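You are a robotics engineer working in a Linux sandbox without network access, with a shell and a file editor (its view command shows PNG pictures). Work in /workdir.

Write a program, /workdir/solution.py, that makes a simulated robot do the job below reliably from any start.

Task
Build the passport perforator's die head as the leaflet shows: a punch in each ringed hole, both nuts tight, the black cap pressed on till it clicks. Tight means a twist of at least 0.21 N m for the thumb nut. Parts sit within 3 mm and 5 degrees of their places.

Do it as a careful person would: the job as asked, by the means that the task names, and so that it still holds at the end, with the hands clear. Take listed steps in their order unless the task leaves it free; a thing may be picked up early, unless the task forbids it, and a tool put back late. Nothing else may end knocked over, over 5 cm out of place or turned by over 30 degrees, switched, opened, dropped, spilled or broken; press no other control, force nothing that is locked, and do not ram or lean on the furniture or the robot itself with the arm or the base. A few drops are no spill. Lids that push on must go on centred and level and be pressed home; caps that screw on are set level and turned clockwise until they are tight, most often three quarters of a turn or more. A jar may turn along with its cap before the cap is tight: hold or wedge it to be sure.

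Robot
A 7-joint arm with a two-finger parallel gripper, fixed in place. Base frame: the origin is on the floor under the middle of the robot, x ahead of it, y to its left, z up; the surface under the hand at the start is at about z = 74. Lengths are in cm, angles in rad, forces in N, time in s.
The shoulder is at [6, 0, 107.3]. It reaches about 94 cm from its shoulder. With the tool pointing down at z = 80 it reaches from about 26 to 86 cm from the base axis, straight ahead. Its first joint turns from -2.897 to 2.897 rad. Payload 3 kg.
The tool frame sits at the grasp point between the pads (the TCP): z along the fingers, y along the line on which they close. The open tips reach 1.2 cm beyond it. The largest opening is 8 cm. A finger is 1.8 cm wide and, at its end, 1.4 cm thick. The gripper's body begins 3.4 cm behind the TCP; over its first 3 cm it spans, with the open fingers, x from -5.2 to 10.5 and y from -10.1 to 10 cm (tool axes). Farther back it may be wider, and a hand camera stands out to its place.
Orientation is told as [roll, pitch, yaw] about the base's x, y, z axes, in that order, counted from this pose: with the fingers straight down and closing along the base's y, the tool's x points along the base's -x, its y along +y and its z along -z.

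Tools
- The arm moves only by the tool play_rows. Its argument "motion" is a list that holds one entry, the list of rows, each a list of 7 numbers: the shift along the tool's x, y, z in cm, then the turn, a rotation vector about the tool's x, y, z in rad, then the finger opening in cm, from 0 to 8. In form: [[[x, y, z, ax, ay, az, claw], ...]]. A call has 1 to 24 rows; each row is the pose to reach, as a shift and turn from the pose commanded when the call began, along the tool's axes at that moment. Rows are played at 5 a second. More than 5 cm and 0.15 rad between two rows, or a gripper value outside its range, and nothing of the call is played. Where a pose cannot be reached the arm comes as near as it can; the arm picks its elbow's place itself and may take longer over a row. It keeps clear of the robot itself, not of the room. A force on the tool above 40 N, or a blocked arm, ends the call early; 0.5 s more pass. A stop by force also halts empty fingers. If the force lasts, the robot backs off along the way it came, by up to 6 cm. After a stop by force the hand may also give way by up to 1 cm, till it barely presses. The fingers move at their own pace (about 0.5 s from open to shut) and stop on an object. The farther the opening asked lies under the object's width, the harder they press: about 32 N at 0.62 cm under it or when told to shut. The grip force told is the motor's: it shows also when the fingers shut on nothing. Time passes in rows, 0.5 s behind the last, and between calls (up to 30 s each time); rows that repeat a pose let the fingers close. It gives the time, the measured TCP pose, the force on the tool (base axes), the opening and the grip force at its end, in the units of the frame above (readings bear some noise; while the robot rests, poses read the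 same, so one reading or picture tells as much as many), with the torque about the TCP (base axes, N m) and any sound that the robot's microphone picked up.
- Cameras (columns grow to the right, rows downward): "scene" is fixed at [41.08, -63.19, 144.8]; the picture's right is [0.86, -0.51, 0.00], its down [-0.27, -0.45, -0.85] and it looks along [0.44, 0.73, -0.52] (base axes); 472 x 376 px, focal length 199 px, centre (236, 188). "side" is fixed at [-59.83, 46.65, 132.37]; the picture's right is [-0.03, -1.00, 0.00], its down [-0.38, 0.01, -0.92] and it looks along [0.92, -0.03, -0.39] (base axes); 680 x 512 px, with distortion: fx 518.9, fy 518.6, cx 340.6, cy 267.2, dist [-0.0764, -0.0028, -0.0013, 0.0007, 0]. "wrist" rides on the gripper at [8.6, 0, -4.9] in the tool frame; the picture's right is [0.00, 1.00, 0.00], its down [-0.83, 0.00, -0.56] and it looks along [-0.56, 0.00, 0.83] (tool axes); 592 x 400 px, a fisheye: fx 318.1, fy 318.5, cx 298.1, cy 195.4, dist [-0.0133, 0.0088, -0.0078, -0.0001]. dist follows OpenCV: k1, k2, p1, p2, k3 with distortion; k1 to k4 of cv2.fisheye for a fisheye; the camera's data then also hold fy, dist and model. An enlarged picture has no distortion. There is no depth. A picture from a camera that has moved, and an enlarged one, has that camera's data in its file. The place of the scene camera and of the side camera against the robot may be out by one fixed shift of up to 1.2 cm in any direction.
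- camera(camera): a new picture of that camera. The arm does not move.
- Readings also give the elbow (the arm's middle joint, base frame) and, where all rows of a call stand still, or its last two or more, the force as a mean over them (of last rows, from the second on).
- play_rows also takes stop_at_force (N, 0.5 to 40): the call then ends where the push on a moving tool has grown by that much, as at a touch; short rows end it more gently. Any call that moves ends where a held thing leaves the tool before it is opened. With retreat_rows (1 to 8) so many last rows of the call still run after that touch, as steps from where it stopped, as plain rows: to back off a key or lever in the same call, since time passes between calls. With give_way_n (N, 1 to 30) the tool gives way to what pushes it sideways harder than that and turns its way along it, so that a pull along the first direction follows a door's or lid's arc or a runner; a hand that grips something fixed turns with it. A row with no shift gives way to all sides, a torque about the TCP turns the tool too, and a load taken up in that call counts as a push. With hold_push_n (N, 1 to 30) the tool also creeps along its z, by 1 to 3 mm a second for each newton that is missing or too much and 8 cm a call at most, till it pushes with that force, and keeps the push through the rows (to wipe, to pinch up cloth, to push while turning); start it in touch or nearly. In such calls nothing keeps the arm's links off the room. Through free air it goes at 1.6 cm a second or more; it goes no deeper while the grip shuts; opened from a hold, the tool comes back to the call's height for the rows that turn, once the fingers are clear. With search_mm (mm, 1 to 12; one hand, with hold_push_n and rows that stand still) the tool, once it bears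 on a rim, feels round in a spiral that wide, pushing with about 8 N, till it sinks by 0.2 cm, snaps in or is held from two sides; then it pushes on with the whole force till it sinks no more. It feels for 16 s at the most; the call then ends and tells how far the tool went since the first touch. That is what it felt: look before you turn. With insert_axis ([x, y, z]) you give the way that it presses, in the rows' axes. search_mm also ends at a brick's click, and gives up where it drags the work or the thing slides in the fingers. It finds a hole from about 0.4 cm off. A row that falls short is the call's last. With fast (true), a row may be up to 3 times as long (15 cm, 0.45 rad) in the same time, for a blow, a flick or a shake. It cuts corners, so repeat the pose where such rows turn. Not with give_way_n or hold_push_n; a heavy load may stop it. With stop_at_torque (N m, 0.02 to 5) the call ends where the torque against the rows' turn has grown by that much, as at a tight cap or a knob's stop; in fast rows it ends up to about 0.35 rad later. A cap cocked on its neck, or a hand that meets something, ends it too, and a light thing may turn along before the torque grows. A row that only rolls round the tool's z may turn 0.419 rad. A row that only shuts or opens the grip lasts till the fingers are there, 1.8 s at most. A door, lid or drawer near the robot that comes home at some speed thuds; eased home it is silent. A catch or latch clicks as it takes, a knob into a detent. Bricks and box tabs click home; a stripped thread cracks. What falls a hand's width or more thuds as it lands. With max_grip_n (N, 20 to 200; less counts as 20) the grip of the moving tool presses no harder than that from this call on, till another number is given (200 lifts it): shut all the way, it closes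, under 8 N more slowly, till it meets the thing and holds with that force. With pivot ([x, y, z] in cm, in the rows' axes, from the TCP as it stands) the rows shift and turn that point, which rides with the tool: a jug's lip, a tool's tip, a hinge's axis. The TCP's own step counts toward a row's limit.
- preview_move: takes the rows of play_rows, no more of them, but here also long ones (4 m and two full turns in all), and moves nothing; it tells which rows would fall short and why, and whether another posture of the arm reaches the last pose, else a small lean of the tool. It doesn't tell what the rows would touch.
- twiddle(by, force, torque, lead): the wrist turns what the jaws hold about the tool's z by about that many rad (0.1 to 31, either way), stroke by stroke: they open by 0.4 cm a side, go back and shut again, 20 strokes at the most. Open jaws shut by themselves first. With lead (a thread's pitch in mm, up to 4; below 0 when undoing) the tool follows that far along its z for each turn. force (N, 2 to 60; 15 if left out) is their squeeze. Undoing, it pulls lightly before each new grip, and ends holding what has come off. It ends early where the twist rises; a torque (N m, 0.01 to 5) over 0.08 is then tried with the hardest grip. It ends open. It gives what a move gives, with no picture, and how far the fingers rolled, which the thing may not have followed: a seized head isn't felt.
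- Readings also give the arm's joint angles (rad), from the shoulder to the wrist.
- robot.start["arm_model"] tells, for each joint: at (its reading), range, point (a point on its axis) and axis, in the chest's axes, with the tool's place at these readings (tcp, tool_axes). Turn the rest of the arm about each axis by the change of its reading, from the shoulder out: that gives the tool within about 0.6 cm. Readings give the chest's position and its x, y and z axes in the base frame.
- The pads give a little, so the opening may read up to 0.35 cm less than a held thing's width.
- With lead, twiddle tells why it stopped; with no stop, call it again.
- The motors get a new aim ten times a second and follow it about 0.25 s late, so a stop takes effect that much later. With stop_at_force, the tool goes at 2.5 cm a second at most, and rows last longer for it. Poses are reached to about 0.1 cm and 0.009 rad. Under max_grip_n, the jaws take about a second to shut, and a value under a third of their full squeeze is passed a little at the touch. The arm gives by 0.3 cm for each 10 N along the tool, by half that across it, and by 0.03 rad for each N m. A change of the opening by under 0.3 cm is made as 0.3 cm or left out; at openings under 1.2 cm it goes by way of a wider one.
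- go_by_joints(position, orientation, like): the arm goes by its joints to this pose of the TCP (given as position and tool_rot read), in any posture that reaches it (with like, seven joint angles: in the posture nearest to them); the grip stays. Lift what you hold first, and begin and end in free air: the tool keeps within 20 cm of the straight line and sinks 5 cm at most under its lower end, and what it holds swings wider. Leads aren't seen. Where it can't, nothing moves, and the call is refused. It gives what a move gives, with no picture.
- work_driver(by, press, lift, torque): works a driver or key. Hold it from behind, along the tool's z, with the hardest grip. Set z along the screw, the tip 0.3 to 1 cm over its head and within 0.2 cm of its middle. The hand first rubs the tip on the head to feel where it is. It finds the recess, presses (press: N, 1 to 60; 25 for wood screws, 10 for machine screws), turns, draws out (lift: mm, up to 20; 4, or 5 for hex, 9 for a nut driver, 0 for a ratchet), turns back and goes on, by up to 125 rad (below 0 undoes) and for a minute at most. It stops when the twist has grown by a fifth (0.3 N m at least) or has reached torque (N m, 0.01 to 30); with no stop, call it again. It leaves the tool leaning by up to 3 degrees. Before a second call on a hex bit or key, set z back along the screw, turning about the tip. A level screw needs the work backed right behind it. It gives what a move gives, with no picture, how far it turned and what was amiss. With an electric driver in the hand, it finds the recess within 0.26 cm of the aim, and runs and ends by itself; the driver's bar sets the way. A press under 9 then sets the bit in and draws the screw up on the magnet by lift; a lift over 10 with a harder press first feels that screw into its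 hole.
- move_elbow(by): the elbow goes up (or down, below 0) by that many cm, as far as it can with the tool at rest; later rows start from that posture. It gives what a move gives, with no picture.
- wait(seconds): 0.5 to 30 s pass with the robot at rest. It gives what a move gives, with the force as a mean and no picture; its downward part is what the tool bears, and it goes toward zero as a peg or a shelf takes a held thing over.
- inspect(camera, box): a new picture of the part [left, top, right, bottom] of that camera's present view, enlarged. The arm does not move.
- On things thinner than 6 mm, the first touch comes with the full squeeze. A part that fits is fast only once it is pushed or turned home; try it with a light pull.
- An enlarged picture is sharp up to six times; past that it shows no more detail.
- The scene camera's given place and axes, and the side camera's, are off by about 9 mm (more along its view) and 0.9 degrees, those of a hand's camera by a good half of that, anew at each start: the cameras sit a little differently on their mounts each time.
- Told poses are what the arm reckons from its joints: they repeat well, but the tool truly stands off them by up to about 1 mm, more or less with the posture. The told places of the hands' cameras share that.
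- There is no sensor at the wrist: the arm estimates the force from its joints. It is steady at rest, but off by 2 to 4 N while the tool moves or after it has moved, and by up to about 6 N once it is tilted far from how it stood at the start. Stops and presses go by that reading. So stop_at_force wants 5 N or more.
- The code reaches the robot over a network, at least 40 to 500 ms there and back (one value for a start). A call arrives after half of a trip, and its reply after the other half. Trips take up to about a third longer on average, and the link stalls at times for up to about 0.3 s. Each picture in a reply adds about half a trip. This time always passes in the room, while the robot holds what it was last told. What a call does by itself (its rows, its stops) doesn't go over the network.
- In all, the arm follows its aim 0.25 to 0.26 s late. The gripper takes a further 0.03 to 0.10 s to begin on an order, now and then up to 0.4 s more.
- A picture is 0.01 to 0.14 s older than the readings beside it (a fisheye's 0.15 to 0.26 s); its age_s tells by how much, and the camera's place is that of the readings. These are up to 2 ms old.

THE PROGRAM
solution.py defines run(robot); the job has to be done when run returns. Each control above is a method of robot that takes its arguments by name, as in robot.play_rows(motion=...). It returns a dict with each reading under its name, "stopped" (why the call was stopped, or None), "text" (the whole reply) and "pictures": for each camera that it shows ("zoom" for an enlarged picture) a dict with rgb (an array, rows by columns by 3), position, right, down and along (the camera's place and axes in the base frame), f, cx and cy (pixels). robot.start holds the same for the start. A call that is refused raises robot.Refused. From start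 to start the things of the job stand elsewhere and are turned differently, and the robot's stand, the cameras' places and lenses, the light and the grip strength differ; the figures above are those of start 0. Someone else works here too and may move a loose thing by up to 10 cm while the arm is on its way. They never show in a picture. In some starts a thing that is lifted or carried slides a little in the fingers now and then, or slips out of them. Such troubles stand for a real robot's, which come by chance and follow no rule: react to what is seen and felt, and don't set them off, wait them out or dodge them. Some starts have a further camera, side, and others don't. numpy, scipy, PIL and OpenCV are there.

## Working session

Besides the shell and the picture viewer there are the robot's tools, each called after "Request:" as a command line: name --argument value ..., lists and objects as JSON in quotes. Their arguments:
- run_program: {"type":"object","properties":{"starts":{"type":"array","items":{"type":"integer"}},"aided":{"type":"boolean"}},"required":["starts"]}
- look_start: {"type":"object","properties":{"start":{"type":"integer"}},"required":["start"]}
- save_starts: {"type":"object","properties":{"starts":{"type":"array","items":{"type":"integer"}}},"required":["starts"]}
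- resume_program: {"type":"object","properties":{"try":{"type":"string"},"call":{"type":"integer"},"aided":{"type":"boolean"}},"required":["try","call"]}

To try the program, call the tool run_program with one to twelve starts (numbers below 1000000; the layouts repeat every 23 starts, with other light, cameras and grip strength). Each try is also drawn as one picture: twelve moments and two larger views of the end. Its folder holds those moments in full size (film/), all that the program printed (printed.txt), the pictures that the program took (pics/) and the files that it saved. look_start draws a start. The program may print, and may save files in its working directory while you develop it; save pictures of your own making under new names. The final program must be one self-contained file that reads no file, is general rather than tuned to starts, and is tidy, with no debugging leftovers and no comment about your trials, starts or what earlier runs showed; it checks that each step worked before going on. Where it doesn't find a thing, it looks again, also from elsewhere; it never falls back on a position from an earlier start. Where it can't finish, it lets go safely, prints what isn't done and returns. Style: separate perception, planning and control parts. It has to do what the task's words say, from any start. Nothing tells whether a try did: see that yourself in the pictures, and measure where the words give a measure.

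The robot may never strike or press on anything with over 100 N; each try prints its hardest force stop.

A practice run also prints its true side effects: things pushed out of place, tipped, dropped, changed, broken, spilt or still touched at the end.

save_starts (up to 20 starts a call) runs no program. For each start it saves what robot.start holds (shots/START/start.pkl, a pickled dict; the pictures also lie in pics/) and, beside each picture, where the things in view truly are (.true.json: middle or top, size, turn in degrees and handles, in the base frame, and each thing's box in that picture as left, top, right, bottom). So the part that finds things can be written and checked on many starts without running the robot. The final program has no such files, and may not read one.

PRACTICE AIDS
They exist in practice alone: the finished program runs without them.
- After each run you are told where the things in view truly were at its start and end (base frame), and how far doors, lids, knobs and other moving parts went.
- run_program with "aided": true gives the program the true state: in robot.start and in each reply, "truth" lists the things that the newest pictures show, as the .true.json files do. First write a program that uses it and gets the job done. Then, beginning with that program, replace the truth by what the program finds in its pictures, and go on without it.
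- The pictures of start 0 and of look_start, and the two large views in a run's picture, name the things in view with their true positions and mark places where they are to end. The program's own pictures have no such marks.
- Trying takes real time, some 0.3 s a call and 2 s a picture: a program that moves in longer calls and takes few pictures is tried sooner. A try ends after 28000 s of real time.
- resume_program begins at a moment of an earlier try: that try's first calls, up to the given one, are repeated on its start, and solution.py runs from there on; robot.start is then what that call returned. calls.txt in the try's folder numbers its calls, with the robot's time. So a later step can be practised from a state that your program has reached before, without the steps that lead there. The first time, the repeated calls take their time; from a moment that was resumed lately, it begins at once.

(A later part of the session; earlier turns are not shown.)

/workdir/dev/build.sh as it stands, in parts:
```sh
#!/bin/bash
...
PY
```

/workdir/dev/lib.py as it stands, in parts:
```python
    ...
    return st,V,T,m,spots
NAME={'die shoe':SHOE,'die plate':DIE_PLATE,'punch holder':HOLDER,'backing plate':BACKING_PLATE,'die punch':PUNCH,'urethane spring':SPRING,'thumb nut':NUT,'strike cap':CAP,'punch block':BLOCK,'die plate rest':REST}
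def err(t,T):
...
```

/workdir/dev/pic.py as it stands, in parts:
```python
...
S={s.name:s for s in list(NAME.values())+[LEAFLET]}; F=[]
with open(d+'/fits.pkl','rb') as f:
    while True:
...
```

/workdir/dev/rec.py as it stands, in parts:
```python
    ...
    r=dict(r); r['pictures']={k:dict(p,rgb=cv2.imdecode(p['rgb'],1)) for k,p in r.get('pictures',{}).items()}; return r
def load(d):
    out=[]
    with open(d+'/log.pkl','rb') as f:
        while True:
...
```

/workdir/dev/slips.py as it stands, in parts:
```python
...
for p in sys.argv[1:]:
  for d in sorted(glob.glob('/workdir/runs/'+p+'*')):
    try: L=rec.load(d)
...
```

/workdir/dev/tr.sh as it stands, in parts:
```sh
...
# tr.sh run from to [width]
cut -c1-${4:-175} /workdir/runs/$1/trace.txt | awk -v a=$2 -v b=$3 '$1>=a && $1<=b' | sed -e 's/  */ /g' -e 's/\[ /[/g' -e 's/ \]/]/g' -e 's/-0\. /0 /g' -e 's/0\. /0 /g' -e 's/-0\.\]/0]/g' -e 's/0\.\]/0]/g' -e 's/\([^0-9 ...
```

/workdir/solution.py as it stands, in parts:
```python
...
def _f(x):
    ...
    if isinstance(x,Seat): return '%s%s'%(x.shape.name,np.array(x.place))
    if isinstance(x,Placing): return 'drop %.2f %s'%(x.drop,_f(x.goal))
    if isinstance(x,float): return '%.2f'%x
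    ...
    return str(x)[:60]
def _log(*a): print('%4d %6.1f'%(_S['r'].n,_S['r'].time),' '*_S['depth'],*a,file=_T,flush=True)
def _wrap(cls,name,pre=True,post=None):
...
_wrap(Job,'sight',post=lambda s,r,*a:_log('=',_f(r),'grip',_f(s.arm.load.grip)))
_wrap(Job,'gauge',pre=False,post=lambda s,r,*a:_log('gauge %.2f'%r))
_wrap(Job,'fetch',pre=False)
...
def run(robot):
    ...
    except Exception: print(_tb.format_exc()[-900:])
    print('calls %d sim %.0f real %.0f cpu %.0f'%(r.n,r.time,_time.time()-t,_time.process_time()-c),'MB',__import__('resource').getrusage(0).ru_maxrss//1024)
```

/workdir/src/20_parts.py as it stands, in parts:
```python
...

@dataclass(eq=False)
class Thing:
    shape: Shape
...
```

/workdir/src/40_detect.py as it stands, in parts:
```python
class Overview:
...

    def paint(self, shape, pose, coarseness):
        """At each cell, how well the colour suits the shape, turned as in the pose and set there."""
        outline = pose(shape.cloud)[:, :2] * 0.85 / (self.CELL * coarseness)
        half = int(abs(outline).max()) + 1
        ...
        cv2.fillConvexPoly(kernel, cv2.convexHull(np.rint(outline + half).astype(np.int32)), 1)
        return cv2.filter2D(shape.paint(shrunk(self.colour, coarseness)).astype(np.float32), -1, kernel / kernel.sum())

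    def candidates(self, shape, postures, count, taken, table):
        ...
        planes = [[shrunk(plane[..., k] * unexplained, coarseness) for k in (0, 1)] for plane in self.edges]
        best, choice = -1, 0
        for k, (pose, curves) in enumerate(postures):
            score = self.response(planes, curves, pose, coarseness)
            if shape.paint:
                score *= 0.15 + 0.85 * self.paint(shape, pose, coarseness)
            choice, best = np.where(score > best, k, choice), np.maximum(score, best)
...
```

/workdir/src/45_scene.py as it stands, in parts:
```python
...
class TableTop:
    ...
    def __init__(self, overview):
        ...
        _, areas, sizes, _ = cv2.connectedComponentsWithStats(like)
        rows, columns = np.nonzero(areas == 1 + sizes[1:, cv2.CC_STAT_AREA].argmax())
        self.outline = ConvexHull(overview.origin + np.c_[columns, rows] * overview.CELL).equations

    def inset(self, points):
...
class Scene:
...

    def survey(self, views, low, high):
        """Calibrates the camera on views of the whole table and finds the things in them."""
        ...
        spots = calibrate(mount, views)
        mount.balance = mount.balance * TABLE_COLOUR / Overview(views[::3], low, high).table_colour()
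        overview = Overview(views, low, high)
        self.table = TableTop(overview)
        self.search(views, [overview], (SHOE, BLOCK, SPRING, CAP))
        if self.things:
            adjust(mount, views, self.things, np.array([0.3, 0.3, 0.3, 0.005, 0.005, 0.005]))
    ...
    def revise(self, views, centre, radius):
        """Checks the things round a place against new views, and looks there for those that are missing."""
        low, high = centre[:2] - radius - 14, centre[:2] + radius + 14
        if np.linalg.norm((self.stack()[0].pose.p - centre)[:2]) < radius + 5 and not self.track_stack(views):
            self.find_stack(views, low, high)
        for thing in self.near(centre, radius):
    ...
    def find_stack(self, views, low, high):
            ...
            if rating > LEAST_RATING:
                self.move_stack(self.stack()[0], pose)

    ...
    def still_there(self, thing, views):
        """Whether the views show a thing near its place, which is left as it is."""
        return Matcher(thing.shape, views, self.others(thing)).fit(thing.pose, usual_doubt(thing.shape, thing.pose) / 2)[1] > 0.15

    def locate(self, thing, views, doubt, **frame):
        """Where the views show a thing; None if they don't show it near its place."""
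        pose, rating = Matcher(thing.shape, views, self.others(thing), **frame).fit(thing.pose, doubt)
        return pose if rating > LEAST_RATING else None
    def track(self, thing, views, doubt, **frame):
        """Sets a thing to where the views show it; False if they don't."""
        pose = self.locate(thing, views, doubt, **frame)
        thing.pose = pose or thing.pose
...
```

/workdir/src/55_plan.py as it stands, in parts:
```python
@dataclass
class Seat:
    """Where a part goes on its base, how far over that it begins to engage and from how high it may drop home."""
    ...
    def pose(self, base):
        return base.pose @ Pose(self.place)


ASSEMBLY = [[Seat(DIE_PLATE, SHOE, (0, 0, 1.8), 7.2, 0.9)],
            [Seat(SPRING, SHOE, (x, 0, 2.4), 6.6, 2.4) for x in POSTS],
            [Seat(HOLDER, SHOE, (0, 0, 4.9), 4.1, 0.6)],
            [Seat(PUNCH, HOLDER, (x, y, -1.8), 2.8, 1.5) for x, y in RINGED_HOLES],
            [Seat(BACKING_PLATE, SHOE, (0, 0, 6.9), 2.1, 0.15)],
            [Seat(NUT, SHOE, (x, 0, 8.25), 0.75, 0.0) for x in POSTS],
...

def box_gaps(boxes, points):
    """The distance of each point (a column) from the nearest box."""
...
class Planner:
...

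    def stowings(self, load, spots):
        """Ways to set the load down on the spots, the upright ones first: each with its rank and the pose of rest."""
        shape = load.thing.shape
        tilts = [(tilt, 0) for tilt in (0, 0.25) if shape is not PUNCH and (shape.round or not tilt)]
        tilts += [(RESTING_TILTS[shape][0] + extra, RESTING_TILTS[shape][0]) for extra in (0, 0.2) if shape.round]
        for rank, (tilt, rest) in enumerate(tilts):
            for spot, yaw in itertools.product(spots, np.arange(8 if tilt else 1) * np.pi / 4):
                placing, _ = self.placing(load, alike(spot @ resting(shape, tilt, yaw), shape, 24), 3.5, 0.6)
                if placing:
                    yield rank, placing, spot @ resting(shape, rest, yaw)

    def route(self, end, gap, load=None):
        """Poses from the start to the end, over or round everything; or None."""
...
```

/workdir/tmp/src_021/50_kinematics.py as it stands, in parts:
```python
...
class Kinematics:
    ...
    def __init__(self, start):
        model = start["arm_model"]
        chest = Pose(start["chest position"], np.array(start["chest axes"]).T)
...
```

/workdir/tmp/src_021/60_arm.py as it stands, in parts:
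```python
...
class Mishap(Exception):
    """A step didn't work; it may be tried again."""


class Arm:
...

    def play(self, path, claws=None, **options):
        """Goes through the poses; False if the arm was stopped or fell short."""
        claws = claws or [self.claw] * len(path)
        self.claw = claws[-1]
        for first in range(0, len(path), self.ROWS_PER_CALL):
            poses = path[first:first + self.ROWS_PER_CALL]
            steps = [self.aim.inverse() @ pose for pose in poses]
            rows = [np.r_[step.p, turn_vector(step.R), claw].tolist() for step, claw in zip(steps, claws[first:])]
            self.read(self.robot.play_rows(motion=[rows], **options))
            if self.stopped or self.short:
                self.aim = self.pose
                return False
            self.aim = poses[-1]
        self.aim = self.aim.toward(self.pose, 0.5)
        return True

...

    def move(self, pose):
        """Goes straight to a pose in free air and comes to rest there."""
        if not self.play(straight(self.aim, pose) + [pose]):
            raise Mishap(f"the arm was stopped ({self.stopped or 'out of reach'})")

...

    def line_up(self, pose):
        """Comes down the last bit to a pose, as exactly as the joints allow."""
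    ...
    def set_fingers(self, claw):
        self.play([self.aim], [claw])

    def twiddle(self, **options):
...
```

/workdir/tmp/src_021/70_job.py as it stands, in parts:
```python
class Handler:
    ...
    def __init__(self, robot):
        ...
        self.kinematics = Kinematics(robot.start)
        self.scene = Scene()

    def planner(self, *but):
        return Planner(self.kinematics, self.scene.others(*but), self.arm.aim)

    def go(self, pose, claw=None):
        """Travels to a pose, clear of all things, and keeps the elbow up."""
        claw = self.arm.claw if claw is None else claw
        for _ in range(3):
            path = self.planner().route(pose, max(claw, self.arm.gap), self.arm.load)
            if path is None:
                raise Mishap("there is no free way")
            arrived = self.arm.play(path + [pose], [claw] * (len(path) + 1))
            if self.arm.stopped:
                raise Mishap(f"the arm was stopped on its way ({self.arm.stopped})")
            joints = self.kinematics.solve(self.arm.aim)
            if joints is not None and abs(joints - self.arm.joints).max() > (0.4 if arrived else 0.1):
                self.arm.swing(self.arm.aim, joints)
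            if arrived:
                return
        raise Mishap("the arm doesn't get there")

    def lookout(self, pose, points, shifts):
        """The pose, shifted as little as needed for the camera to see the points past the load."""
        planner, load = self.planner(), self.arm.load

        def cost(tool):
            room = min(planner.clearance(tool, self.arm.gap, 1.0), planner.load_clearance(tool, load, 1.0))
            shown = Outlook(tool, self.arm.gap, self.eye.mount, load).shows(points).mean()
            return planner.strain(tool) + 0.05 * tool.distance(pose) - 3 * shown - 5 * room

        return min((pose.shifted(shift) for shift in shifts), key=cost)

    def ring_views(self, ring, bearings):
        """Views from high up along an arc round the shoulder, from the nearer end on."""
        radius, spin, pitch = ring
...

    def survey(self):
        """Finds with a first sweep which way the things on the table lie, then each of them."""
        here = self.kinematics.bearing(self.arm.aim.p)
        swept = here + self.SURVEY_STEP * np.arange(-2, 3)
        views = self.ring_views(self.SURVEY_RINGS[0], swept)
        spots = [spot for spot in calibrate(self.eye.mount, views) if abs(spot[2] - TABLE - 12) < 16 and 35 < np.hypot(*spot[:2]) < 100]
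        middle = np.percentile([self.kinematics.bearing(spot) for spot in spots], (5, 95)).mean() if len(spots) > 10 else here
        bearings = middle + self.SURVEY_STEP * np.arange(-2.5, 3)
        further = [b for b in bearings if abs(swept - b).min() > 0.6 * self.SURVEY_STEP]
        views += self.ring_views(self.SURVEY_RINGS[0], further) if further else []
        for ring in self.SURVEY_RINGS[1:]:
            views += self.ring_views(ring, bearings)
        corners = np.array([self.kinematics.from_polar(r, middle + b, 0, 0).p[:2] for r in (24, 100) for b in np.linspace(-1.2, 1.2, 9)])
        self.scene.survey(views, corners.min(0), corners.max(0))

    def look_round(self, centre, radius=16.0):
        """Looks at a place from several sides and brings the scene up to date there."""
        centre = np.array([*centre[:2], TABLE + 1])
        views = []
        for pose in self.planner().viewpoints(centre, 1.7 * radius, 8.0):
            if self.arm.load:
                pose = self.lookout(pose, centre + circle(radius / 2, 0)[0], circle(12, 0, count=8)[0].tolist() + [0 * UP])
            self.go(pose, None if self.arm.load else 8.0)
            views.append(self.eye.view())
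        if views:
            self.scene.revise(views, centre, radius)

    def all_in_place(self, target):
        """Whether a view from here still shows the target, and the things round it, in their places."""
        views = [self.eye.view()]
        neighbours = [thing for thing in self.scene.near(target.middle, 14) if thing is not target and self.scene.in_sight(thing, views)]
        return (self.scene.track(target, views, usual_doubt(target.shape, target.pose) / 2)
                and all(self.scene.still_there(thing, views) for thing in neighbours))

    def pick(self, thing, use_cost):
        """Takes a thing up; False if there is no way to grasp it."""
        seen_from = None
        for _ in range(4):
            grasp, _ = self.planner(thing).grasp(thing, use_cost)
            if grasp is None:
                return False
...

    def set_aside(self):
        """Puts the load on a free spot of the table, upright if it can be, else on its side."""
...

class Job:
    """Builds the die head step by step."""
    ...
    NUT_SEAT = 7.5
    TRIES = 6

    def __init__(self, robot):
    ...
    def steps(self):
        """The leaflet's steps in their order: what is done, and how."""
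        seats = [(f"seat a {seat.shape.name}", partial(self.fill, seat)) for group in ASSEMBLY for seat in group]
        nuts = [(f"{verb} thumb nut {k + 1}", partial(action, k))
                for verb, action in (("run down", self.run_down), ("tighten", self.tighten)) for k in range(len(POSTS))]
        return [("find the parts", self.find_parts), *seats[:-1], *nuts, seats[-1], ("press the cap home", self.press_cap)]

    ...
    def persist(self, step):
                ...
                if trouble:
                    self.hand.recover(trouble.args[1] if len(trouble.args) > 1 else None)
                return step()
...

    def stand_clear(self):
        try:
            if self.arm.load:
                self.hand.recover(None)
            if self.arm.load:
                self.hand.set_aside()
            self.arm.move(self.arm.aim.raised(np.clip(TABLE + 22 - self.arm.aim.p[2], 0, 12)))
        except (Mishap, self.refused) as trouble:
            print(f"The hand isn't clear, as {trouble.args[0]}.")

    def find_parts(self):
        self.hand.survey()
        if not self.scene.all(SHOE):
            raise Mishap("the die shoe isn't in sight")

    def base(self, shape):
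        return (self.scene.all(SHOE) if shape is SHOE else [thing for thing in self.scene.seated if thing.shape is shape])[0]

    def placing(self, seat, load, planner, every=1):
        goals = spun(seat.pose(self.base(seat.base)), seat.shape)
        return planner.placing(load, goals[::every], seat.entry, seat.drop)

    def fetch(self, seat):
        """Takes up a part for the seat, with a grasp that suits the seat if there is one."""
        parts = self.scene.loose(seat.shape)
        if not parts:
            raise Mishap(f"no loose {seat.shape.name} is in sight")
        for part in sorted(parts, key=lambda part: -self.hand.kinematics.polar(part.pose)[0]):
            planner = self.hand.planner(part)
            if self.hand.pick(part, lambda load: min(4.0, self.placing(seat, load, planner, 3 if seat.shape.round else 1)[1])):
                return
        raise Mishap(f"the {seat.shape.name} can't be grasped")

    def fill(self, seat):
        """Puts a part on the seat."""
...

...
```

```bash
cd /workdir; python - <<'E'
import sys; sys.path.insert(0,'dev')
from ed import *
between('src/55_plan.py','    def stowings(','    def route(','''    def stowings(self, load, spots):
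        """Ways to set the load down on the spots, the most upright first: each with its tilt and the pose in which it then rests."""
        shape = load.thing.shape
        rests = [0] * (shape is not PUNCH) + RESTING_TILTS.get(shape, [])
        for rest, extra in itertools.product(rests, (0, 0.22) if shape.round else (0,)):
            for spot, yaw in itertools.product(spots, np.arange(8 if rest + extra else 1) * np.pi / 4):
                placing, _ = self.placing(load, alike(spot @ resting(shape, rest + extra, yaw), shape, 24), 3.5, 0.6)
                if placing:
                    yield rest + extra, placing, spot @ resting(shape, rest, yaw)

''')
sub('src/55_plan.py',('''def box_gaps(''','''def squeezed(grip, shape):
    """The grip once the pads have squared and centred the part."""
    axis = grip.R[:, 2]
    squared = unit(axis * ([0, 1, 0] if abs(axis[1]) > 0.7 else [1, 0, 1]))
    grip = Pose(R=turn(np.cross(axis, squared))) @ grip
    return grip.shifted([0, -grip(UP * shape.height / 2)[1], 0])


def box_gaps('''),
('''        return base.pose @ Pose(self.place)
''','''        return base.pose @ Pose(self.place)

    def holds(self, thing, base):
        """Whether a part of the right shape sits here."""
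        return thing.shape is self.shape and any(
            np.linalg.norm((thing.pose.p - pose.p) * [1, 1, 0.6]) < 0.3 and thing.pose.angle(pose) < 0.15
            for pose in alike(self.pose(base), self.shape))
'''))
sub('src/60_arm.py',
('''    """A step didn't work; it may be tried again."""
''','''    """A step didn't work; it may be tried again after a look round the place, if one is given."""

    def __init__(self, reason, place=None):
        super().__init__(reason)
        self.place = place
'''),
('''    def line_up(self''','''    def descend(self, pose, step=0.4):
        """Feels down to a pose; False if something is in the way. As the force reading wavers, a touch has to come twice."""
        if self.feel(pose, step) < 0.3:
            return True
        self.move(self.aim.raised(0.4))
        return self.feel(pose, step) < 0.3

    def line_up(self'''),
('''            if self.stopped or self.short:
                self.aim = self.pose
                return False
''','''            if self.stopped or self.short:
                self.aim = self.pose
                if self.lost_load():
                    raise Mishap(f"the {self.load.thing.shape.name} slipped out of the fingers")
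                return False
'''),
('''    def play(self''','''    def lost_load(self):
        return self.load is not None and (self.gap < self.load.width - 0.6 or "left the tool" in (self.stopped or ""))

    def play(self'''),
('''        self.play([self.aim], [claw])
''','''        self.play([self.aim], [claw])
'''))
between('src/70_job.py','    def go(self','    def lookout(','''    def go(self, pose, claw=None):
        """Travels to a pose, clear of all things, and keeps the elbow up."""
        claw = self.arm.claw if claw is None else claw
        for _ in range(3):
            path = self.planner().route(pose, max(claw, self.arm.gap), self.arm.load)
            if path is None:
                raise Mishap("there is no free way")
            arrived = self.arm.play(path + [pose], [claw] * (len(path) + 1))
            if self.arm.stopped:
                raise Mishap(f"the arm was stopped on its way ({self.arm.stopped})", self.arm.pose.p)
            self.lift_elbow(0.45 if arrived else 0.1)
            if arrived:
                return
        raise Mishap("the arm doesn't get there")

    def lift_elbow(self, slack):
        """Brings the arm back to its elbow-up posture, from high enough for the hand's dip on the way."""
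        here = self.arm.aim
        joints = self.kinematics.solve(here)
        if joints is None or abs(joints - self.arm.joints).max() < slack:
            return
        lift = self.planner().headroom(self.arm.joints, joints, self.arm.gap, self.arm.load)
        if lift == 0:
            self.arm.swing(here, joints)
        elif lift and self.kinematics.solve(here.raised(lift)) is not None:
            self.arm.move(here.raised(lift))
            self.arm.swing(here.raised(lift), joints)
            self.arm.move(here)

''')
sub('src/70_job.py',
('''            room = min(planner.clearance(tool, self.arm.gap, 1.0), planner.load_clearance(tool, load, 1.0))
''','''            room = planner.room(tool, self.arm.gap, load, 1.0)
'''),
('''        self.scene = Scene()
''','''        self.scene = Scene()
        self.middle_bearing = self.kinematics.bearing(self.arm.aim.p)
        self.failed_grasps, self.suspects, self.searches = [], [], 0
'''))
between('src/70_job.py','    def survey(self','class Job:','''    def survey(self):
        """Finds with a first sweep which way the things on the table lie, then each of them."""
        swept = self.middle_bearing + self.SURVEY_STEP * np.arange(-2, 3)
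        views = self.ring_views(self.SURVEY_RINGS[0], swept)
        spots = [spot for spot in calibrate(self.eye.mount, views) if abs(spot[2] - TABLE - 12) < 16 and 35 < np.hypot(*spot[:2]) < 100]
        if len(spots) > 10:
            self.middle_bearing = np.percentile([self.kinematics.bearing(spot) for spot in spots], (5, 95)).mean()
        bearings = self.middle_bearing + self.SURVEY_STEP * np.arange(-2.5, 3)
        further = [b for b in bearings if abs(swept - b).min() > 0.6 * self.SURVEY_STEP]
        views += self.ring_views(self.SURVEY_RINGS[0], further) if further else []
        for ring in self.SURVEY_RINGS[1:]:
            views += self.ring_views(ring, bearings)
        corners = np.array([self.kinematics.from_polar(radius, self.middle_bearing + bearing, 0, 0).p[:2]
                            for radius in (24, 100) for bearing in np.linspace(-1.3, 1.3, 9)])
        self.scene.survey(views, corners.min(0), corners.max(0))

    def look_round(self, centre, radius=16.0):
        """Looks at a place from several sides and brings the scene up to date there."""
        centre = np.array([*centre[:2], TABLE + 1])
        views = []
        for pose in self.planner().viewpoints(centre, 1.7 * radius, 8.0):
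            if self.arm.load:
                pose = self.lookout(pose, centre + circle(radius / 2, 0)[0], circle(12, 0, count=8)[0].tolist() + [0 * UP])
            self.go(pose, None if self.arm.load else 8.0)
            views.append(self.eye.view())
        if views:
            self.scene.revise(views, centre, radius)

    def search_table(self):
        """Looks over the whole table for what is missing, each time from other places."""
        self.searches += 1
        bearings = self.middle_bearing + self.SURVEY_STEP * (np.arange(-3, 3) + 0.38 * self.searches % 1)
        self.go(self.kinematics.from_polar(50, self.kinematics.bearing(self.arm.aim.p), self.SURVEY_HEIGHT, -1.0, 0.3), 8.0)
        views = [view for ring in self.SURVEY_RINGS for view in self.ring_views(ring, bearings)]
        self.scene.revise(views, self.kinematics.from_polar(45, self.middle_bearing, TABLE, 0).p, 55)

    def check_place(self, target):
        """Makes sure by a view from here that the target, and the things round it, are still in their places."""
        views = [self.eye.view()]
        neighbours = [thing for thing in self.scene.near(target.middle, 14)
                      if thing not in (target, *self.suspects) and self.scene.in_sight(thing, views)]
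        gone = [thing for thing in neighbours if not self.scene.still_there(thing, views)]
        self.suspects += gone
        if gone or not self.scene.track(target, views, usual_doubt(target.shape, target.pose) / 2):
            raise Mishap(f"things have moved round the {target.shape.name}", target.middle)

    def pick(self, thing, use_cost):
        """Takes a thing up; False if there is no way to grasp it."""
        seen_from = None
        for _ in range(4):
            grasp, _ = self.planner(thing).grasp(thing, use_cost, self.failed_grasps)
            if grasp is None:
                return False
            hover = grasp.tool.raised(Planner.HOVER)
            if seen_from and seen_from.distance(hover) < 2.5 and seen_from.angle(hover) < 0.6:
                break
            self.failed_grasps.append(grasp.tool)
            self.go(hover, grasp.width + FINGER_ROOM)
            self.failed_grasps.pop()
            self.check_place(thing)
            seen_from = hover
        self.failed_grasps.append(grasp.tool)
        self.take(thing, grasp)
        self.failed_grasps.pop()
        self.arm.move(hover)
        return True

    def take(self, thing, grasp):
        """Comes down round a thing from just above, and shuts the fingers on it."""
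        hover = grasp.tool.raised(Planner.HOVER)
        self.arm.move(hover, grasp.width + FINGER_ROOM)
        if not self.arm.descend(grasp.tool.raised(-0.05 * (grasp.width == PLATE_WIDTH)), 0.5):
            raise Mishap(f"the fingers didn't get down round the {thing.shape.name}", thing.middle)
        self.arm.set_fingers(0.0)
        if not -0.4 < self.arm.gap - grasp.width < 0.3:
            raise Mishap(f"the fingers didn't shut on the {thing.shape.name}", thing.middle)
        self.arm.load = Load(thing, self.arm.pose.inverse() @ thing.pose, grasp.width)
        self.scene.take(thing)

    def track_load(self, views):
        """Finds from views how the load sits in the fingers; False if it doesn't show there."""
        load, tool = self.arm.load, self.arm.pose
        square = squeezed(load.grip, load.thing.shape)
        guesses = [(square, (0.12, 0.03, 0.12, 0.01, 0.04, 0.01)), (load.grip, (0.12, 0.05, 0.12, 0.03, 0.04, 0.01)),
                   (square, (0.4, 0.04, 0.4, 0.03, 0.2, 0.03))]
        fits = [Matcher(load.thing.shape, views, self.scene.things, tool.R, tool.R @ (0.4 * UP - grip.p)).fit(tool @ grip, doubt)
                for grip, doubt in guesses]
        pose, rating = fits[np.argmax([rating - 0.02 * rank for rank, (_, rating) in enumerate(fits)])]
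        if rating > LEAST_RATING:
            load.grip = tool.inverse() @ pose
        return rating > LEAST_RATING

    def release(self, rise):
        """Lets go of the load where it is and draws the hand up."""
        load, self.arm.load = self.arm.load, None
        load.thing.pose = self.arm.pose @ load.grip
        self.scene.put(load.thing)
        self.arm.set_fingers(load.width + FINGER_ROOM)
        self.arm.move(self.arm.aim.raised(rise))

    def free_spots(self, thing, near):
        return list(itertools.islice(self.planner(thing).free_spots(thing.shape, self.scene.table, near), 0, 40, 8))

    def set_aside(self, use_cost=None):
        """Puts the load on a free spot of the table, if it can be so that a grasp for its use is then possible."""
        load, planner = self.arm.load, self.planner()
        self.track_load([self.eye.view()])
        ways = list(itertools.islice(planner.stowings(load, self.free_spots(load.thing, self.arm.pose.p)), 12))
        if not ways:
            raise Mishap(f"there is no free spot for the {load.thing.shape.name}")
        handy = (way for way in ways if use_cost and planner.grasp(Thing(load.thing.shape, way[2]), use_cost)[0])
        _, placing, rest = next(handy, ways[0])
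        tool = (placing.goal @ load.grip.inverse()).raised(placing.drop)
        self.go(tool.raised(Planner.HOVER))
        self.arm.descend(tool, 0.3)
        self.release(Planner.HOVER)
        load.thing.pose = rest

    def get_clear(self):
        """Lets go of what isn't a load, and lifts the hand out from between the things."""
        if self.arm.lost_load():
            self.arm.load, self.scene.held = None, []
        if not self.arm.load and self.arm.claw == 0:
            self.arm.set_fingers(min(8.0, self.arm.gap + FINGER_ROOM))
        low = self.planner().height(self.arm.pose, self.arm.gap, self.arm.load)
        self.arm.play(straight(self.arm.aim, self.arm.aim.raised(np.clip(POST_TOP + 1.5 - low, 0.5, 10))))

    def recover(self, place):
        """Gets the hand clear after a mishap, and looks ever more widely for what has changed."""
        place = self.arm.pose.p if self.arm.lost_load() else place
        self.get_clear()
        if place is not None:
            self.look_round(place)
        if self.scene.parts_missing() and not self.arm.load:
            self.look_round(self.scene.stack()[0].pose.p, 12.0)
        if self.scene.parts_missing() and not self.arm.load:
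            self.search_table()


''')
sub('src/60_arm.py',('''    def move(self, pose):
        """Goes straight to a pose in free air and comes to rest there."""
        if not self.play(straight(self.aim, pose) + [pose]):
''','''    def move(self, pose, claw=None):
        """Goes straight to a pose in free air and comes to rest there."""
        if not self.play(straight(self.aim, pose) + [pose], claw):
'''),
('''    def play(self, path, claws=None, **options):''','''    def play(self, path, claw=None, **options):'''),
('''        claws = claws or [self.claw] * len(path)
        self.claw = claws[-1]
''','''        self.claw = self.claw if claw is None else claw
'''),
('''            rows = [np.r_[step.p, turn_vector(step.R), claw].tolist() for step, claw in zip(steps, claws[first:])]
''','''            rows = [np.r_[step.p, turn_vector(step.R), self.claw].tolist() for step in steps]
'''),
("self.play([self.aim], [claw])","self.play([self.aim], claw)"))
sub('src/70_job.py',("self.arm.play(path + [pose], [claw] * (len(path) + 1))","self.arm.play(path + [pose], claw)"),
("[::-1]], [3.8] * len(spins))","[::-1]], 3.8)"),("zip(spins, sink)], [0.0] * len(spins))","zip(spins, sink)], 0.0)"),
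("self.hand.recover(trouble.args[1] if len(trouble.args) > 1 else None)","self.hand.recover(trouble.place)"),
("    TRIES = 6\n","    TRIES = 8\n"))
between('src/70_job.py','    def stand_clear','    def sight(','''    def stand_clear(self):
        """Puts down what the hand still holds and lifts it away."""
        try:
            self.hand.get_clear()
            if self.arm.load:
                self.hand.set_aside()
            self.arm.move(self.arm.aim.raised(np.clip(TABLE + 22 - self.arm.aim.p[2], 0, 12)))
        except (Mishap, self.refused) as trouble:
            print(f"The hand isn't clear, as {trouble.args[0]}.")

    def find_parts(self):
        self.hand.survey()
        if not self.scene.all(SHOE):
            raise Mishap("the die shoe isn't in sight")

    def base(self, shape):
        return next(thing for thing in self.scene.stack() if thing.shape is shape)

    def placing(self, seat, planner, load, turns=36):
        return planner.placing(load, alike(seat.pose(self.base(seat.base)), seat.shape, turns), seat.entry, seat.drop)

    def seat_cost(self, seat, planner):
        """A function that rates a load for the seat."""
        return lambda load: self.placing(seat, planner, load, 12)[1]

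    def fetch(self, seat):
        """Takes up a part with a grasp that suits the seat, or else with one that lets it be set down more handily."""
        parts = sorted(self.scene.loose(seat.shape), key=lambda part: -self.hand.kinematics.polar(part.pose)[0])
        if not parts:
            raise Mishap(f"no loose {seat.shape.name} is in sight")
        if any(self.hand.pick(part, self.seat_cost(seat, self.hand.planner(part))) for part in parts):
            return
        if not any(self.hand.pick(part, self.hand.stowing_cost(part)) for part in parts):
            raise Mishap(f"the {seat.shape.name} can't be grasped", parts[0].middle)

    def filled(self, seat):
        """Whether a part is in the seat; one that has fallen into it counts."""
        parts = [thing for thing in self.scene.things if seat.holds(thing, self.base(seat.base))]
        self.scene.seated += [part for part in parts if part not in self.scene.seated]
        return bool(parts)

    def fill(self, seat, group):
        """Puts a part on a seat of the group."""
        for _ in range(5):
            if seat in [each for each in group if self.filled(each)]:
                return
            if not self.arm.load:
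                self.fetch(seat)
            part, placing = self.arm.load.thing, self.sight(seat)
            if placing:
                self.insert(seat, placing)
                return self.confirm(seat, part)
            self.hand.set_aside(self.seat_cost(seat, self.hand.planner()))
        raise Mishap(f"no grasp of the {seat.shape.name} suits its seat")

''')
sub('src/70_job.py',
("partial(self.fill, seat))","partial(self.fill, seat, group))"),
("self.placing(seat, load, self.hand.planner())","self.placing(seat, self.hand.planner(), load)"),
("close_up(placing.goal.p + (seat.entry + 1.6) * UP, 3.2)","close_up(seat.pose(base).p + (seat.entry + 1.6) * UP, 3.2)"),
('''        for _ in range(4):
            self.arm.feel(Pose(''','''        for _ in range(3):
            self.arm.feel(Pose('''),
("Pose(seat.pose(base).p, min(spun(seat.pose(base), part.shape), key=part.pose.angle).R)","min(alike(seat.pose(base), part.shape), key=part.pose.angle)"),
("if self.arm.feel(self.over_nut(nut, low)) > 0.3:","if not self.arm.descend(self.over_nut(nut, low)):"),
("if self.arm.feel(self.over_nut(nut, self.hand.kinematics.spin(self.arm.aim))) > 0.3:","if not self.arm.descend(self.over_nut(nut, self.hand.kinematics.spin(self.arm.aim))):"),
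("torque=0.3)","torque=0.26)"),("if self.gauge(nut) > 0.15:","if self.gauge(nut) > 0.25:"),
('''    def set_aside(self''','''    def stowing_cost(self, thing):
        """A function that rates a load of this thing by how upright it can be set down."""
        planner, spots = self.planner(thing), self.free_spots(thing, thing.middle)[:1]
        return lambda load: next((3 * tilt for tilt, *_ in planner.stowings(load, spots)), np.inf)

    def set_aside(self'''))
sub('src/45_scene.py',("views, doubt, **frame):\n        \"\"\"Where","views, doubt):\n        \"\"\"Where"),("self.others(thing), **frame).fit","self.others(thing)).fit"),
("views, doubt, **frame):\n        \"\"\"Sets","views, doubt):\n        \"\"\"Sets"),("self.locate(thing, views, doubt, **frame)","self.locate(thing, views, doubt)"))
sub('src/55_plan.py',("@dataclass\nclass Seat","@dataclass(eq=False)\nclass Seat"))
E
cat > tmp/t10.py <<'E'
"survey of saved views; writes tmp/scene{s}.pkl"
import sys; sys.path.insert(0,'/workdir/dev')
from lib import *
cv2.setNumThreads(1)
for s in map(int,sys.argv[1:]):
    st,V,T,m,spots=survey(s); W=V[:24]; t0=time.time(); S=Scene(); S.survey(W,(-25,-65),(115,110)); K=S.things
    ins=min(S.table.inset(np.array(x['centre'])) for x in T if x['name'] in NAME)
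    print('==',s,len(K),'%.0fs'%(time.time()-t0),'inset %.1f'%ins,'missing',[x.name for x in S.missing()],*['%s(%s t%.2f)'%(t.shape.name,'?' if e is None else '%.1f'%np.linalg.norm(e),t.pose.tilt) for t in K if t.shape not in(LEAFLET,) and ((e:=err(t,T)) is not None and np.linalg.norm(e)>.3 or t.shape.round and t.pose.tilt>.01)],flush=True)
    pickle.dump((dump_things(K),m.pose.p,m.pose.R,m.balance),open('tmp/scene%d.pkl'%s,'wb'))
E
export OMP_NUM_THREADS=1 OPENBLAS_NUM_THREADS=1; (timeout 570 python tmp/t10.py $(seq 0 2 22) > tmp/o1 2>&1 &  timeout 570 python tmp/t10.py $(seq 1 2 21) > tmp/o2 2>&1; wait); cat tmp/o1 tmp/o2
```

```text
== 0 20 56s inset 5.9 missing []
== 2 20 57s inset 8.6 missing []
== 4 20 55s inset 5.7 missing []
== 6 20 54s inset 6.9 missing []
== 8 20 55s inset 9.3 missing []
== 10 20 57s inset 9.1 missing [] punch(0.3 t0.00)
== 12 20 55s inset 3.4 missing []
== 14 20 57s inset 9.0 missing [] backing plate(0.4 t0.03)
== 1 20 55s inset 5.4 missing []
== 3 20 57s inset 11.9 missing []
== 5 17 111s inset -22.4 missing ['punch holder', 'backing plate', 'die plate'] plate rest(12.4 t0.00)
== 7 20 56s inset 8.0 missing []
== 9 20 55s inset 6.2 missing []
== 11 20 55s inset 8.6 missing []
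== 13 20 56s inset 7.0 missing []
== 15 20 60s inset 6.6 missing []
== 17 20 57s inset 9.8 missing []
```

```bash
cd /workdir; export OMP_NUM_THREADS=1 OPENBLAS_NUM_THREADS=1; cat > tmp/t11.py <<'E'
import sys; sys.path.insert(0,'/workdir/dev')
from lib import *
cv2.setNumThreads(1); ims=[]
for s in map(int,sys.argv[1:]):
    st,V,T,m,K=scene(s); O=Overview(V[:24],(-25,-65),(115,110))
    like=(np.ptp(np.log((O.colour+8)/np.add(TABLE_COLOUR,8)),axis=-1)<.16)&(O.colour[...,0]>150)
    like=cv2.morphologyEx(like.astype(np.uint8),cv2.MORPH_OPEN,np.ones((21,21),np.uint8))
    im=np.clip(O.colour,0,255).astype(np.uint8); cs,_=cv2.findContours(like,cv2.RETR_LIST,cv2.CHAIN_APPROX_NONE); cv2.drawContours(im,cs,-1,(255,0,255),3); ims.append(Image.fromarray(im))
mont(ims,'tmp/a.png',4,.42,sys.argv[1:])
E
python tmp/t11.py 5 12 0 19 3 8 14 21 & python -m cProfile -s tottime tmp/t10.py 19 | head -22; wait
```

```text
== 19 20 58s inset 4.0 missing []
         11231436 function calls (11197148 primitive calls) in 59.011 seconds

   Ordered by: internal time

   ncalls  tottime  percall  cumtime  percall filename:lineno(function)
     1676   11.632    0.007   11.632    0.007 {filter2D}
   500020    9.019    0.000    9.019    0.000 {method 'reduce' of 'numpy.ufunc' objects}
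    65883    6.682    0.000    7.994    0.000 30_views.py:26(pixels)
     2440    3.662    0.002   11.770    0.005 35_fit.py:35(agreement)
   387912    3.061    0.000    3.359    0.000 20_parts.py:8(crossing)
    13874    2.752    0.000    2.752    0.000 {remap}
      280    1.929    0.007    1.929    0.007 {warpAffine}
       24    1.339    0.056    1.339    0.056 {method 'detectAndCompute' of 'cv2.Feature2D' objects}
    65883    1.001    0.000    1.302    0.000 _polynomial_impl.py:711(polyval)
   278213    0.947    0.000    0.982    0.000 10_geometry.py:57(__call__)
   118778    0.892    0.000    4.722    0.000 20_parts.py:35(blocks)
    31578    0.843    0.000    1.670    0.000 20_parts.py:59(blocks)
      540    0.760    0.001    8.386    0.016 20_parts.py:164(match)
     2983    0.664    0.000    0.664    0.000 {resize}
     7488    0.551    0.000    0.551    0.000 {GaussianBlur}
       56    0.549    0.010    3.937    0.070 40_detect.py:18(add)
```

View /workdir/tmp/a.png

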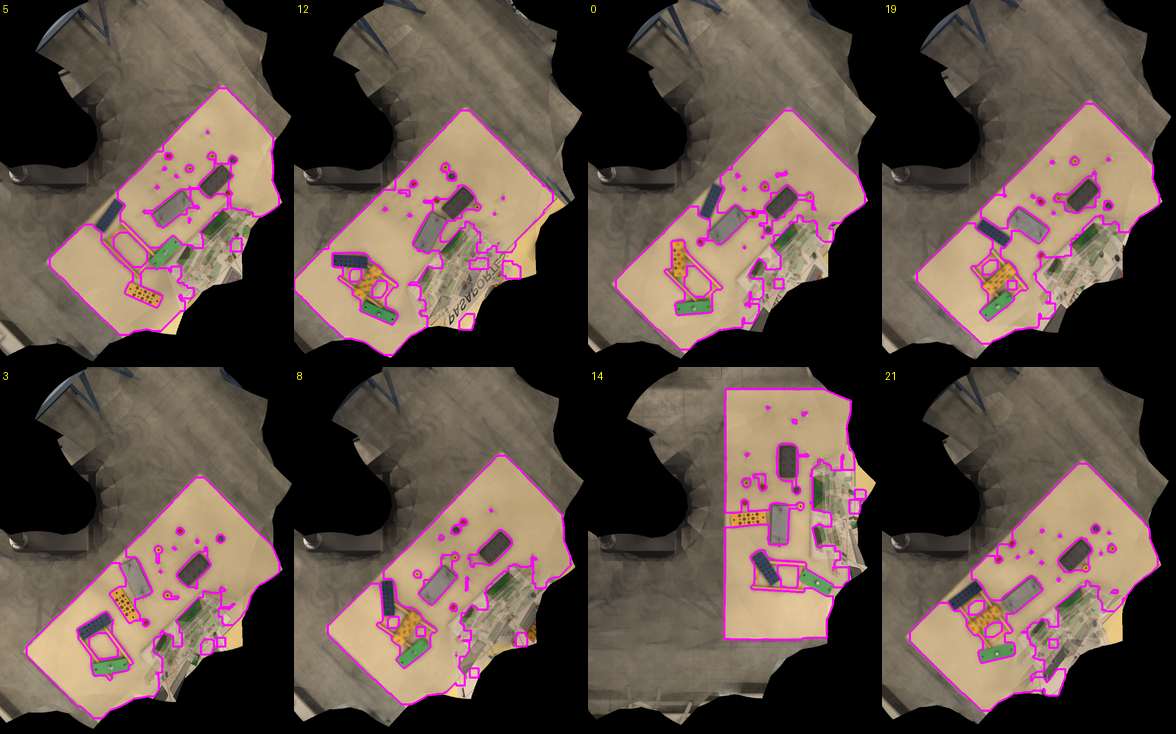

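```bash
cd /workdir; python - <<'E'
import sys; sys.path.insert(0,'dev')
from ed import *
sub('src/45_scene.py',
('''        rows, columns = np.nonzero(areas == 1 + sizes[1:, cv2.CC_STAT_AREA].argmax())
        self.outline = ConvexHull(overview.origin + np.c_[columns, rows] * overview.CELL).equations
''','''        sizes = sizes[1:, cv2.CC_STAT_AREA]
        rows, columns = np.nonzero(np.isin(areas, 1 + np.flatnonzero(sizes > 0.08 * sizes.max())))
        hull = ConvexHull(overview.origin + np.c_[columns, rows] * overview.CELL)
        self.outline, self.low, self.high = hull.equations, hull.min_bound - 4, hull.max_bound + 4
'''),
('''        mount.balance = mount.balance * TABLE_COLOUR / Overview(views[::3], low, high).table_colour()
        overview = Overview(views, low, high)
        self.table = TableTop(overview)
        self.search(views, [overview], (SHOE, BLOCK, SPRING, CAP))
''','''        mount.balance = mount.balance * TABLE_COLOUR / Overview(views[::3], low, high).table_colour()
        self.table = TableTop(Overview(views, low, high))
        low, high = self.table.low, self.table.high
        self.search(views, [Overview(views, low, high)], (SHOE, BLOCK, SPRING, CAP))
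'''),
('''        low, high = centre[:2] - radius - 14, centre[:2] + radius + 14
''','''        middle = np.clip(centre[:2], self.table.low, self.table.high)
        low, high = np.maximum(middle - radius - 14, self.table.low), np.minimum(middle + radius + 14, self.table.high)
'''))
sub('src/40_detect.py',
('''    def paint(self, shape, pose, coarseness):
        """At each cell, how well the colour suits the shape, turned as in the pose and set there."""
''','''    def spread(self, plane, shape, pose, coarseness):
        """At each cell, a plane's mean under the shape, turned as in the pose and set there."""
'''),
("cv2.filter2D(shape.paint(shrunk(self.colour, coarseness)).astype(np.float32), -1, kernel / kernel.sum())","cv2.filter2D(plane, -1, kernel / kernel.sum())"),
('''        best, choice = -1, 0
''','''        paint = shape.paint and shape.paint(shrunk(self.colour, coarseness)).astype(np.float32)
        best, choice = -1, 0
'''),
("self.paint(shape, pose, coarseness)","self.spread(paint, shape, pose, coarseness)"))
E
export OMP_NUM_THREADS=1 OPENBLAS_NUM_THREADS=1; (timeout 570 python tmp/t10.py 16 18 20 22 12 > tmp/o1 2>&1 &  timeout 570 python tmp/t10.py 5 21 19 14 10 > tmp/o2 2>&1; wait); cat tmp/o1 tmp/o2
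```

```text
== 16 20 47s inset 6.0 missing []
== 18 20 45s inset 7.8 missing []
== 20 20 46s inset 5.2 missing []
== 22 20 45s inset 9.9 missing [] thumb nut(0.4 t0.00)
== 12 20 43s inset 3.4 missing []
== 5 20 44s inset 6.0 missing []
== 21 20 44s inset 4.8 missing []
== 19 20 45s inset 4.0 missing []
== 14 20 40s inset 9.0 missing [] backing plate(0.4 t0.03)
== 10 20 45s inset 9.1 missing [] punch(0.3 t0.00)
```

```bash
cd /workdir; cat > dev/wrap.py <<'E'

# ---------------- dev wrapper (not part of the final program) ----------------
import sys as _sys, time as _time, traceback as _tb, pickle as _pk, json as _js, os as _os
_sys.path.insert(0,'/workdir/dev')
import rec as _rec
np.set_printoptions(precision=2,suppress=True,linewidth=250)
cv2.setNumThreads(1)
_C=_js.load(open('/workdir/dev/cfg.json')); _rng=np.random.default_rng(abs(hash(_os.getcwd()))%2**31)
_T=open('trace.txt','w'); _S={'r':None,'t':0,'depth':0,'fits':open('fits.pkl','wb'),'states':open('states.pkl','wb'),'drop':None,'prints':0,'drops':0}
_N={'stack':'die shoe','punch':'die punch','spring':'urethane spring','cap':'strike cap','plate rest':'die plate rest'}
_SH={s.name:s for s in (SHOE,BLOCK,REST,LEAFLET,*PLATES,*SMALL_PARTS)}
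def _f(x):
    if isinstance(x,Pose): return '%s/%s'%(x.p,np.array(hand_angles(x.R)) if x.R[2,2]<-.3 else turn_vector(x.R))
    if isinstance(x,Thing): return '%s@%s'%(x.shape.name,x.pose.p)+('T%.2f'%x.pose.tilt if x.pose.tilt>.05 else '')
    if isinstance(x,Seat): return '%s%s'%(x.shape.name,np.array(x.place))
    if isinstance(x,Placing): return 'drop %.2f %s'%(x.drop,_f(x.goal))
    if isinstance(x,Grasp): return 'w%.1f %s'%(x.width,_f(x.tool))
    if isinstance(x,float): return '%.2f'%x
    if isinstance(x,list): return '%dv'%len(x) if x and isinstance(x[0],View) else ''
    if callable(x): return '.'
    return str(x)[:60]
def _log(*a): print('%4d %6.1f'%(_S['r'].n,_S['r'].time),' '*_S['depth'],*a,file=_T,flush=True)
def _wrap(cls,name,pre=True,post=None):
    f=getattr(cls,name)
    def g(self,*a,**k):
        if pre: _log('>',name,*map(_f,a))
        _S['depth']+=1
        try: r=f(self,*a,**k)
        except Mishap as e:
            if not getattr(e,'seen',0): e.seen=1; _log('MISHAP',*e.args)
            raise
        finally: _S['depth']-=1
        if post: post(self,r,*a,**k)
        return r
    setattr(cls,name,g)
def _truth(shape,pose):
    mid=pose(UP*(4.5 if shape.height>8 else shape.height/2))
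    c=[mid-x['centre'] for x in (_S['r'].truth or []) if x['name']==_N.get(shape.name,shape.name)]
    return min(c,key=np.linalg.norm) if c else ''
_fit=Matcher.fit
def _fit2(self,pose,doubt):
    p,r=_fit(self,pose,doubt); f=_sys._getframe(1); caller=f.f_code.co_name
    if caller=='<listcomp>': caller=f.f_back.f_code.co_name
    if caller in('locate','still_there','track_stack','track_load'):
        _log({'still_there':'chk','track_load':'load'}.get(caller,'fit'),self.shape.name,'%.2f'%r,'d',p.p-pose.p,turn_vector(p.R@pose.R.T),'err',_truth(self.shape,p))
        _pk.dump(dict(n=_S['r'].n,caller=caller,shape=self.shape.name,views=[v.n for v in self.views],prior=(pose.p,pose.R),pose=(p.p,p.R),doubt=doubt,axes=self.axes,rating=r,others=[(t.shape.name,t.pose.p,t.pose.R) for t in self.others],mount=(self.views[0].mount.pose.p,self.views[0].mount.pose.R,self.views[0].mount.balance)),_S['fits']); _S['fits'].flush()
    return p,r
Matcher.fit=_fit2
_vi=View.__init__
def _vi2(self,*a): _vi(self,*a); self.n=_S['r'].n
View.__init__=_vi2
def _tt(t): return (t.shape.name,t.pose.p,t.pose.R)
def _dump(kind,**k):
    j=_S['job']; sc=j.scene; m=j.eye.mount; L=j.arm.load
    _pk.dump(dict(k,kind=kind,n=_S['r'].n,things=[_tt(t) for t in sc.things],seated=[sc.things.index(t) for t in sc.seated],table=sc.table and dict(vars(sc.table)),mount=(m.pose.p,m.pose.R,m.balance),
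        load=L and (_tt(L.thing),L.grip.p,L.grip.R,L.width),claw=j.arm.claw,aim=(j.arm.aim.p,j.arm.aim.R),middle=j.hand.middle_bearing,step=_S.get('step',0)),_S['states']); _S['states'].flush()
_rv=Scene.revise
def _rv2(self,views,centre,radius):
    _dump('revise',views=[v.n for v in views],centre=centre,radius=radius); old=list(self.things); _rv(self,views,centre,radius)
    _log('revised: gone',*[_f(t) for t in old if t not in self.things],'| new',*['%s err %s'%(_f(t),_truth(t.shape,t.pose)) for t in self.things if t not in old],'| missing',[s.name for s in self.missing()])
    for s in self.parts_missing(): _log('   truth',[(x['centre'],x['tilt']) for x in (_S['r'].truth or []) if x['name']==_N.get(s.name,s.name) and not any(np.linalg.norm(t.middle-x['centre'])<.6 for t in self.all(s))])
Scene.revise=_rv2
def _scene(self,r,*a,**k): _log('scene',len(self.things),'missing',[s.name for s in self.missing()],*[_f(t) for t in self.things])
def _arm_drop(s,r,thing,*a):
    if r and _rng.random()<_C.get('drop',{}).get(thing.shape.name,0) and _S['drops']<_C.get('most',99) and _S.get('last')!=_S['step']: _S['drop']=_rng.uniform(*_C.get('range',(0,1.2)))
_play=Arm.play
def _play2(self,path,claw=None,**k):
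    if _S['drop'] is not None and self.load and _sys._getframe(1).f_code.co_name=='go':
        u,_S['drop']=_S['drop'],None; _S['drops']+=1; _S['last']=_S['step']; n=min(len(path)-1,int(u*len(path))); a=max(0,n-12)
        if a: _play(self,path[:a])
        P=(path+[path[-1]]*4)[a:n+3]; steps=[self.aim.inverse()@p for p in P]
        self.read(self.robot.play_rows(motion=[[np.r_[s.p,turn_vector(s.R),0 if i<n-a else self.load.width+1.2].tolist() for i,s in enumerate(steps)]])); self.aim=self.pose
        _log('DROP',self.load.thing.shape.name,'u %.2f'%u,_f(path[n])); self.read(self.robot.play_rows(motion=[[[0]*7]])); raise Mishap('dropped on purpose')
    return _play(self,path,claw,**k)
Arm.play=_play2
for _n in('fill','run_down','tighten','press_cap','confirm','insert','strokes'): _wrap(Job,_n)
_wrap(Job,'sight',post=lambda s,r,*a:_log('=',_f(r),'grip',_f(s.arm.load.grip)))
_wrap(Job,'gauge',pre=False,post=lambda s,r,*a:_log('gauge %.2f'%r))
_wrap(Job,'fetch',pre=False); _wrap(Handler,'pick',post=_arm_drop)
for _n in('take','set_aside','recover','look_round','release','search_table'): _wrap(Handler,_n)
_wrap(Handler,'go',pre=False,post=lambda s,r,*a:_log('went',_f(s.arm.pose),'e',s.arm.pose.p-a[0].p,'q',np.array(s.arm.joints)[[2,3,4,6]]))
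_wrap(Scene,'survey',pre=False,post=_scene); _wrap(Scene,'find_stack')
_wrap(Arm,'feel',pre=False,post=lambda s,r,*a:_log('feel e',s.pose.p-a[0].p,(s.stopped or '')[:50]))
_wrap(Arm,'line_up',pre=False,post=lambda s,r,*a:_log('lined',s.pose.p-a[0].p,turn_vector(s.pose.R@a[0].R.T)*10))
_wrap(Arm,'swing',pre=False,post=lambda s,r,*a:_log('swung') if _S['r'].n>45 else 0)
_wrap(Scene,'move_stack',pre=False,post=lambda s,r,*a:_log('stack',a[0].shape.name,a[1].p,'%.3f'%a[1].yaw,'err',_truth(a[0].shape,a[1])))
_wrap(Arm,'wiggle'); _wrap(Arm,'set_fingers',pre=False,post=lambda s,r,*a:_log('fingers',a[0],s.gap))
_wrap(Arm,'twiddle',pre=False,post=lambda s,r,*a,**k:_log('twiddle',s.stopped))
_rc=Handler.recover
def _rc2(self,place): _dump('recover',place=place); _S['drop']=None; return _rc(self,place)
Handler.recover=_rc2
_ps=Job.persist
def _ps2(self,step):
    if _S.get('step',0)>=_C.get('stop',99): raise Mishap('dev stop')
    _dump('step'); _ps(self,step); _S['step']=_S.get('step',0)+1
Job.persist=_ps2
def _restore(j,st):
    sc=j.scene; T=lambda n,p,R:Thing(_SH[n],Pose(p,R)); sc.things=[T(*t) for t in st['things']]; sc.seated=[sc.things[i] for i in st['seated']]
    sc.table=TableTop.__new__(TableTop); vars(sc.table).update(st['table']); m=j.eye.mount; m.pose=Pose(*st['mount'][:2]); m.balance=st['mount'][2]
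    j.arm.claw=st['claw']; j.arm.aim=Pose(*st['aim']); j.hand.middle_bearing=st['middle']; _S['step']=st['step']; rest=j.steps()[st['step']:]; j.steps=lambda:rest
    if st['load']: t,p,R,w=st['load']; j.arm.load=Load(T(*t),Pose(p,R),w); sc.held=[j.arm.load.thing]
    if st['kind']=='recover': j.hand.recover(st['place'])
def run(robot):
    _S['r']=r=_rec.Rec(robot); t=_time.time(); c=_time.process_time()
    try:
        st=None
        if _C.get('resume'):
            d='/workdir/runs/'+_C['resume']; st=[s for s in _rec.load(d,'states.pkl') if s['n']==_C['call'] and s['kind']!='revise'][0]
            r.start={**_pk.load(open(d+'/log.pkl','rb'))[2],**{k:v for k,v in r.start.items() if k!='arm_model'}}
        _S['job']=j=Job(r)
        if st: _restore(j,st)
        j.run()
    except Exception: print(_tb.format_exc()[-900:])
    print('calls %d sim %.0f real %.0f cpu %.0f drops %d'%(r.n,r.time,_time.time()-t,_time.process_time()-c,_S['drops']),'MB',__import__('resource').getrusage(0).ru_maxrss//1024)
E
sed -i "s/^def load(d):/def load(d,name='log.pkl'):/; s/open(d+'\/log.pkl','rb')/open(d+'\/'+name,'rb')/" dev/rec.py
cat > dev/sum.sh <<'E'
#!/bin/bash
# sum.sh prefix [width]: the notable lines of each try
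for r in /workdir/runs/$1*; do echo "== $(basename $r) $(tail -n2 $r/printed.txt | cut -c1-110 | tr '\n' ' ')"; grep -E "MISHAP|DROP|revised|truth \[|set_aside|search_table|find_stack" $r/trace.txt | grep -v "on purpose" | sed -e 's/  */ /g' -e 's/\[ /[/g' -e 's/ \]/]/g' -e 's/ | missing \[\]//' -e 's/revised: gone | //' -e 's/^ *\([0-9]*\) [0-9.]* /\1 /' | cut -c1-${2:-170}; done
E
chmod +x dev/sum.sh; echo '{}' > dev/cfg.json; dev/build.sh
```

```text
1943 lines
```

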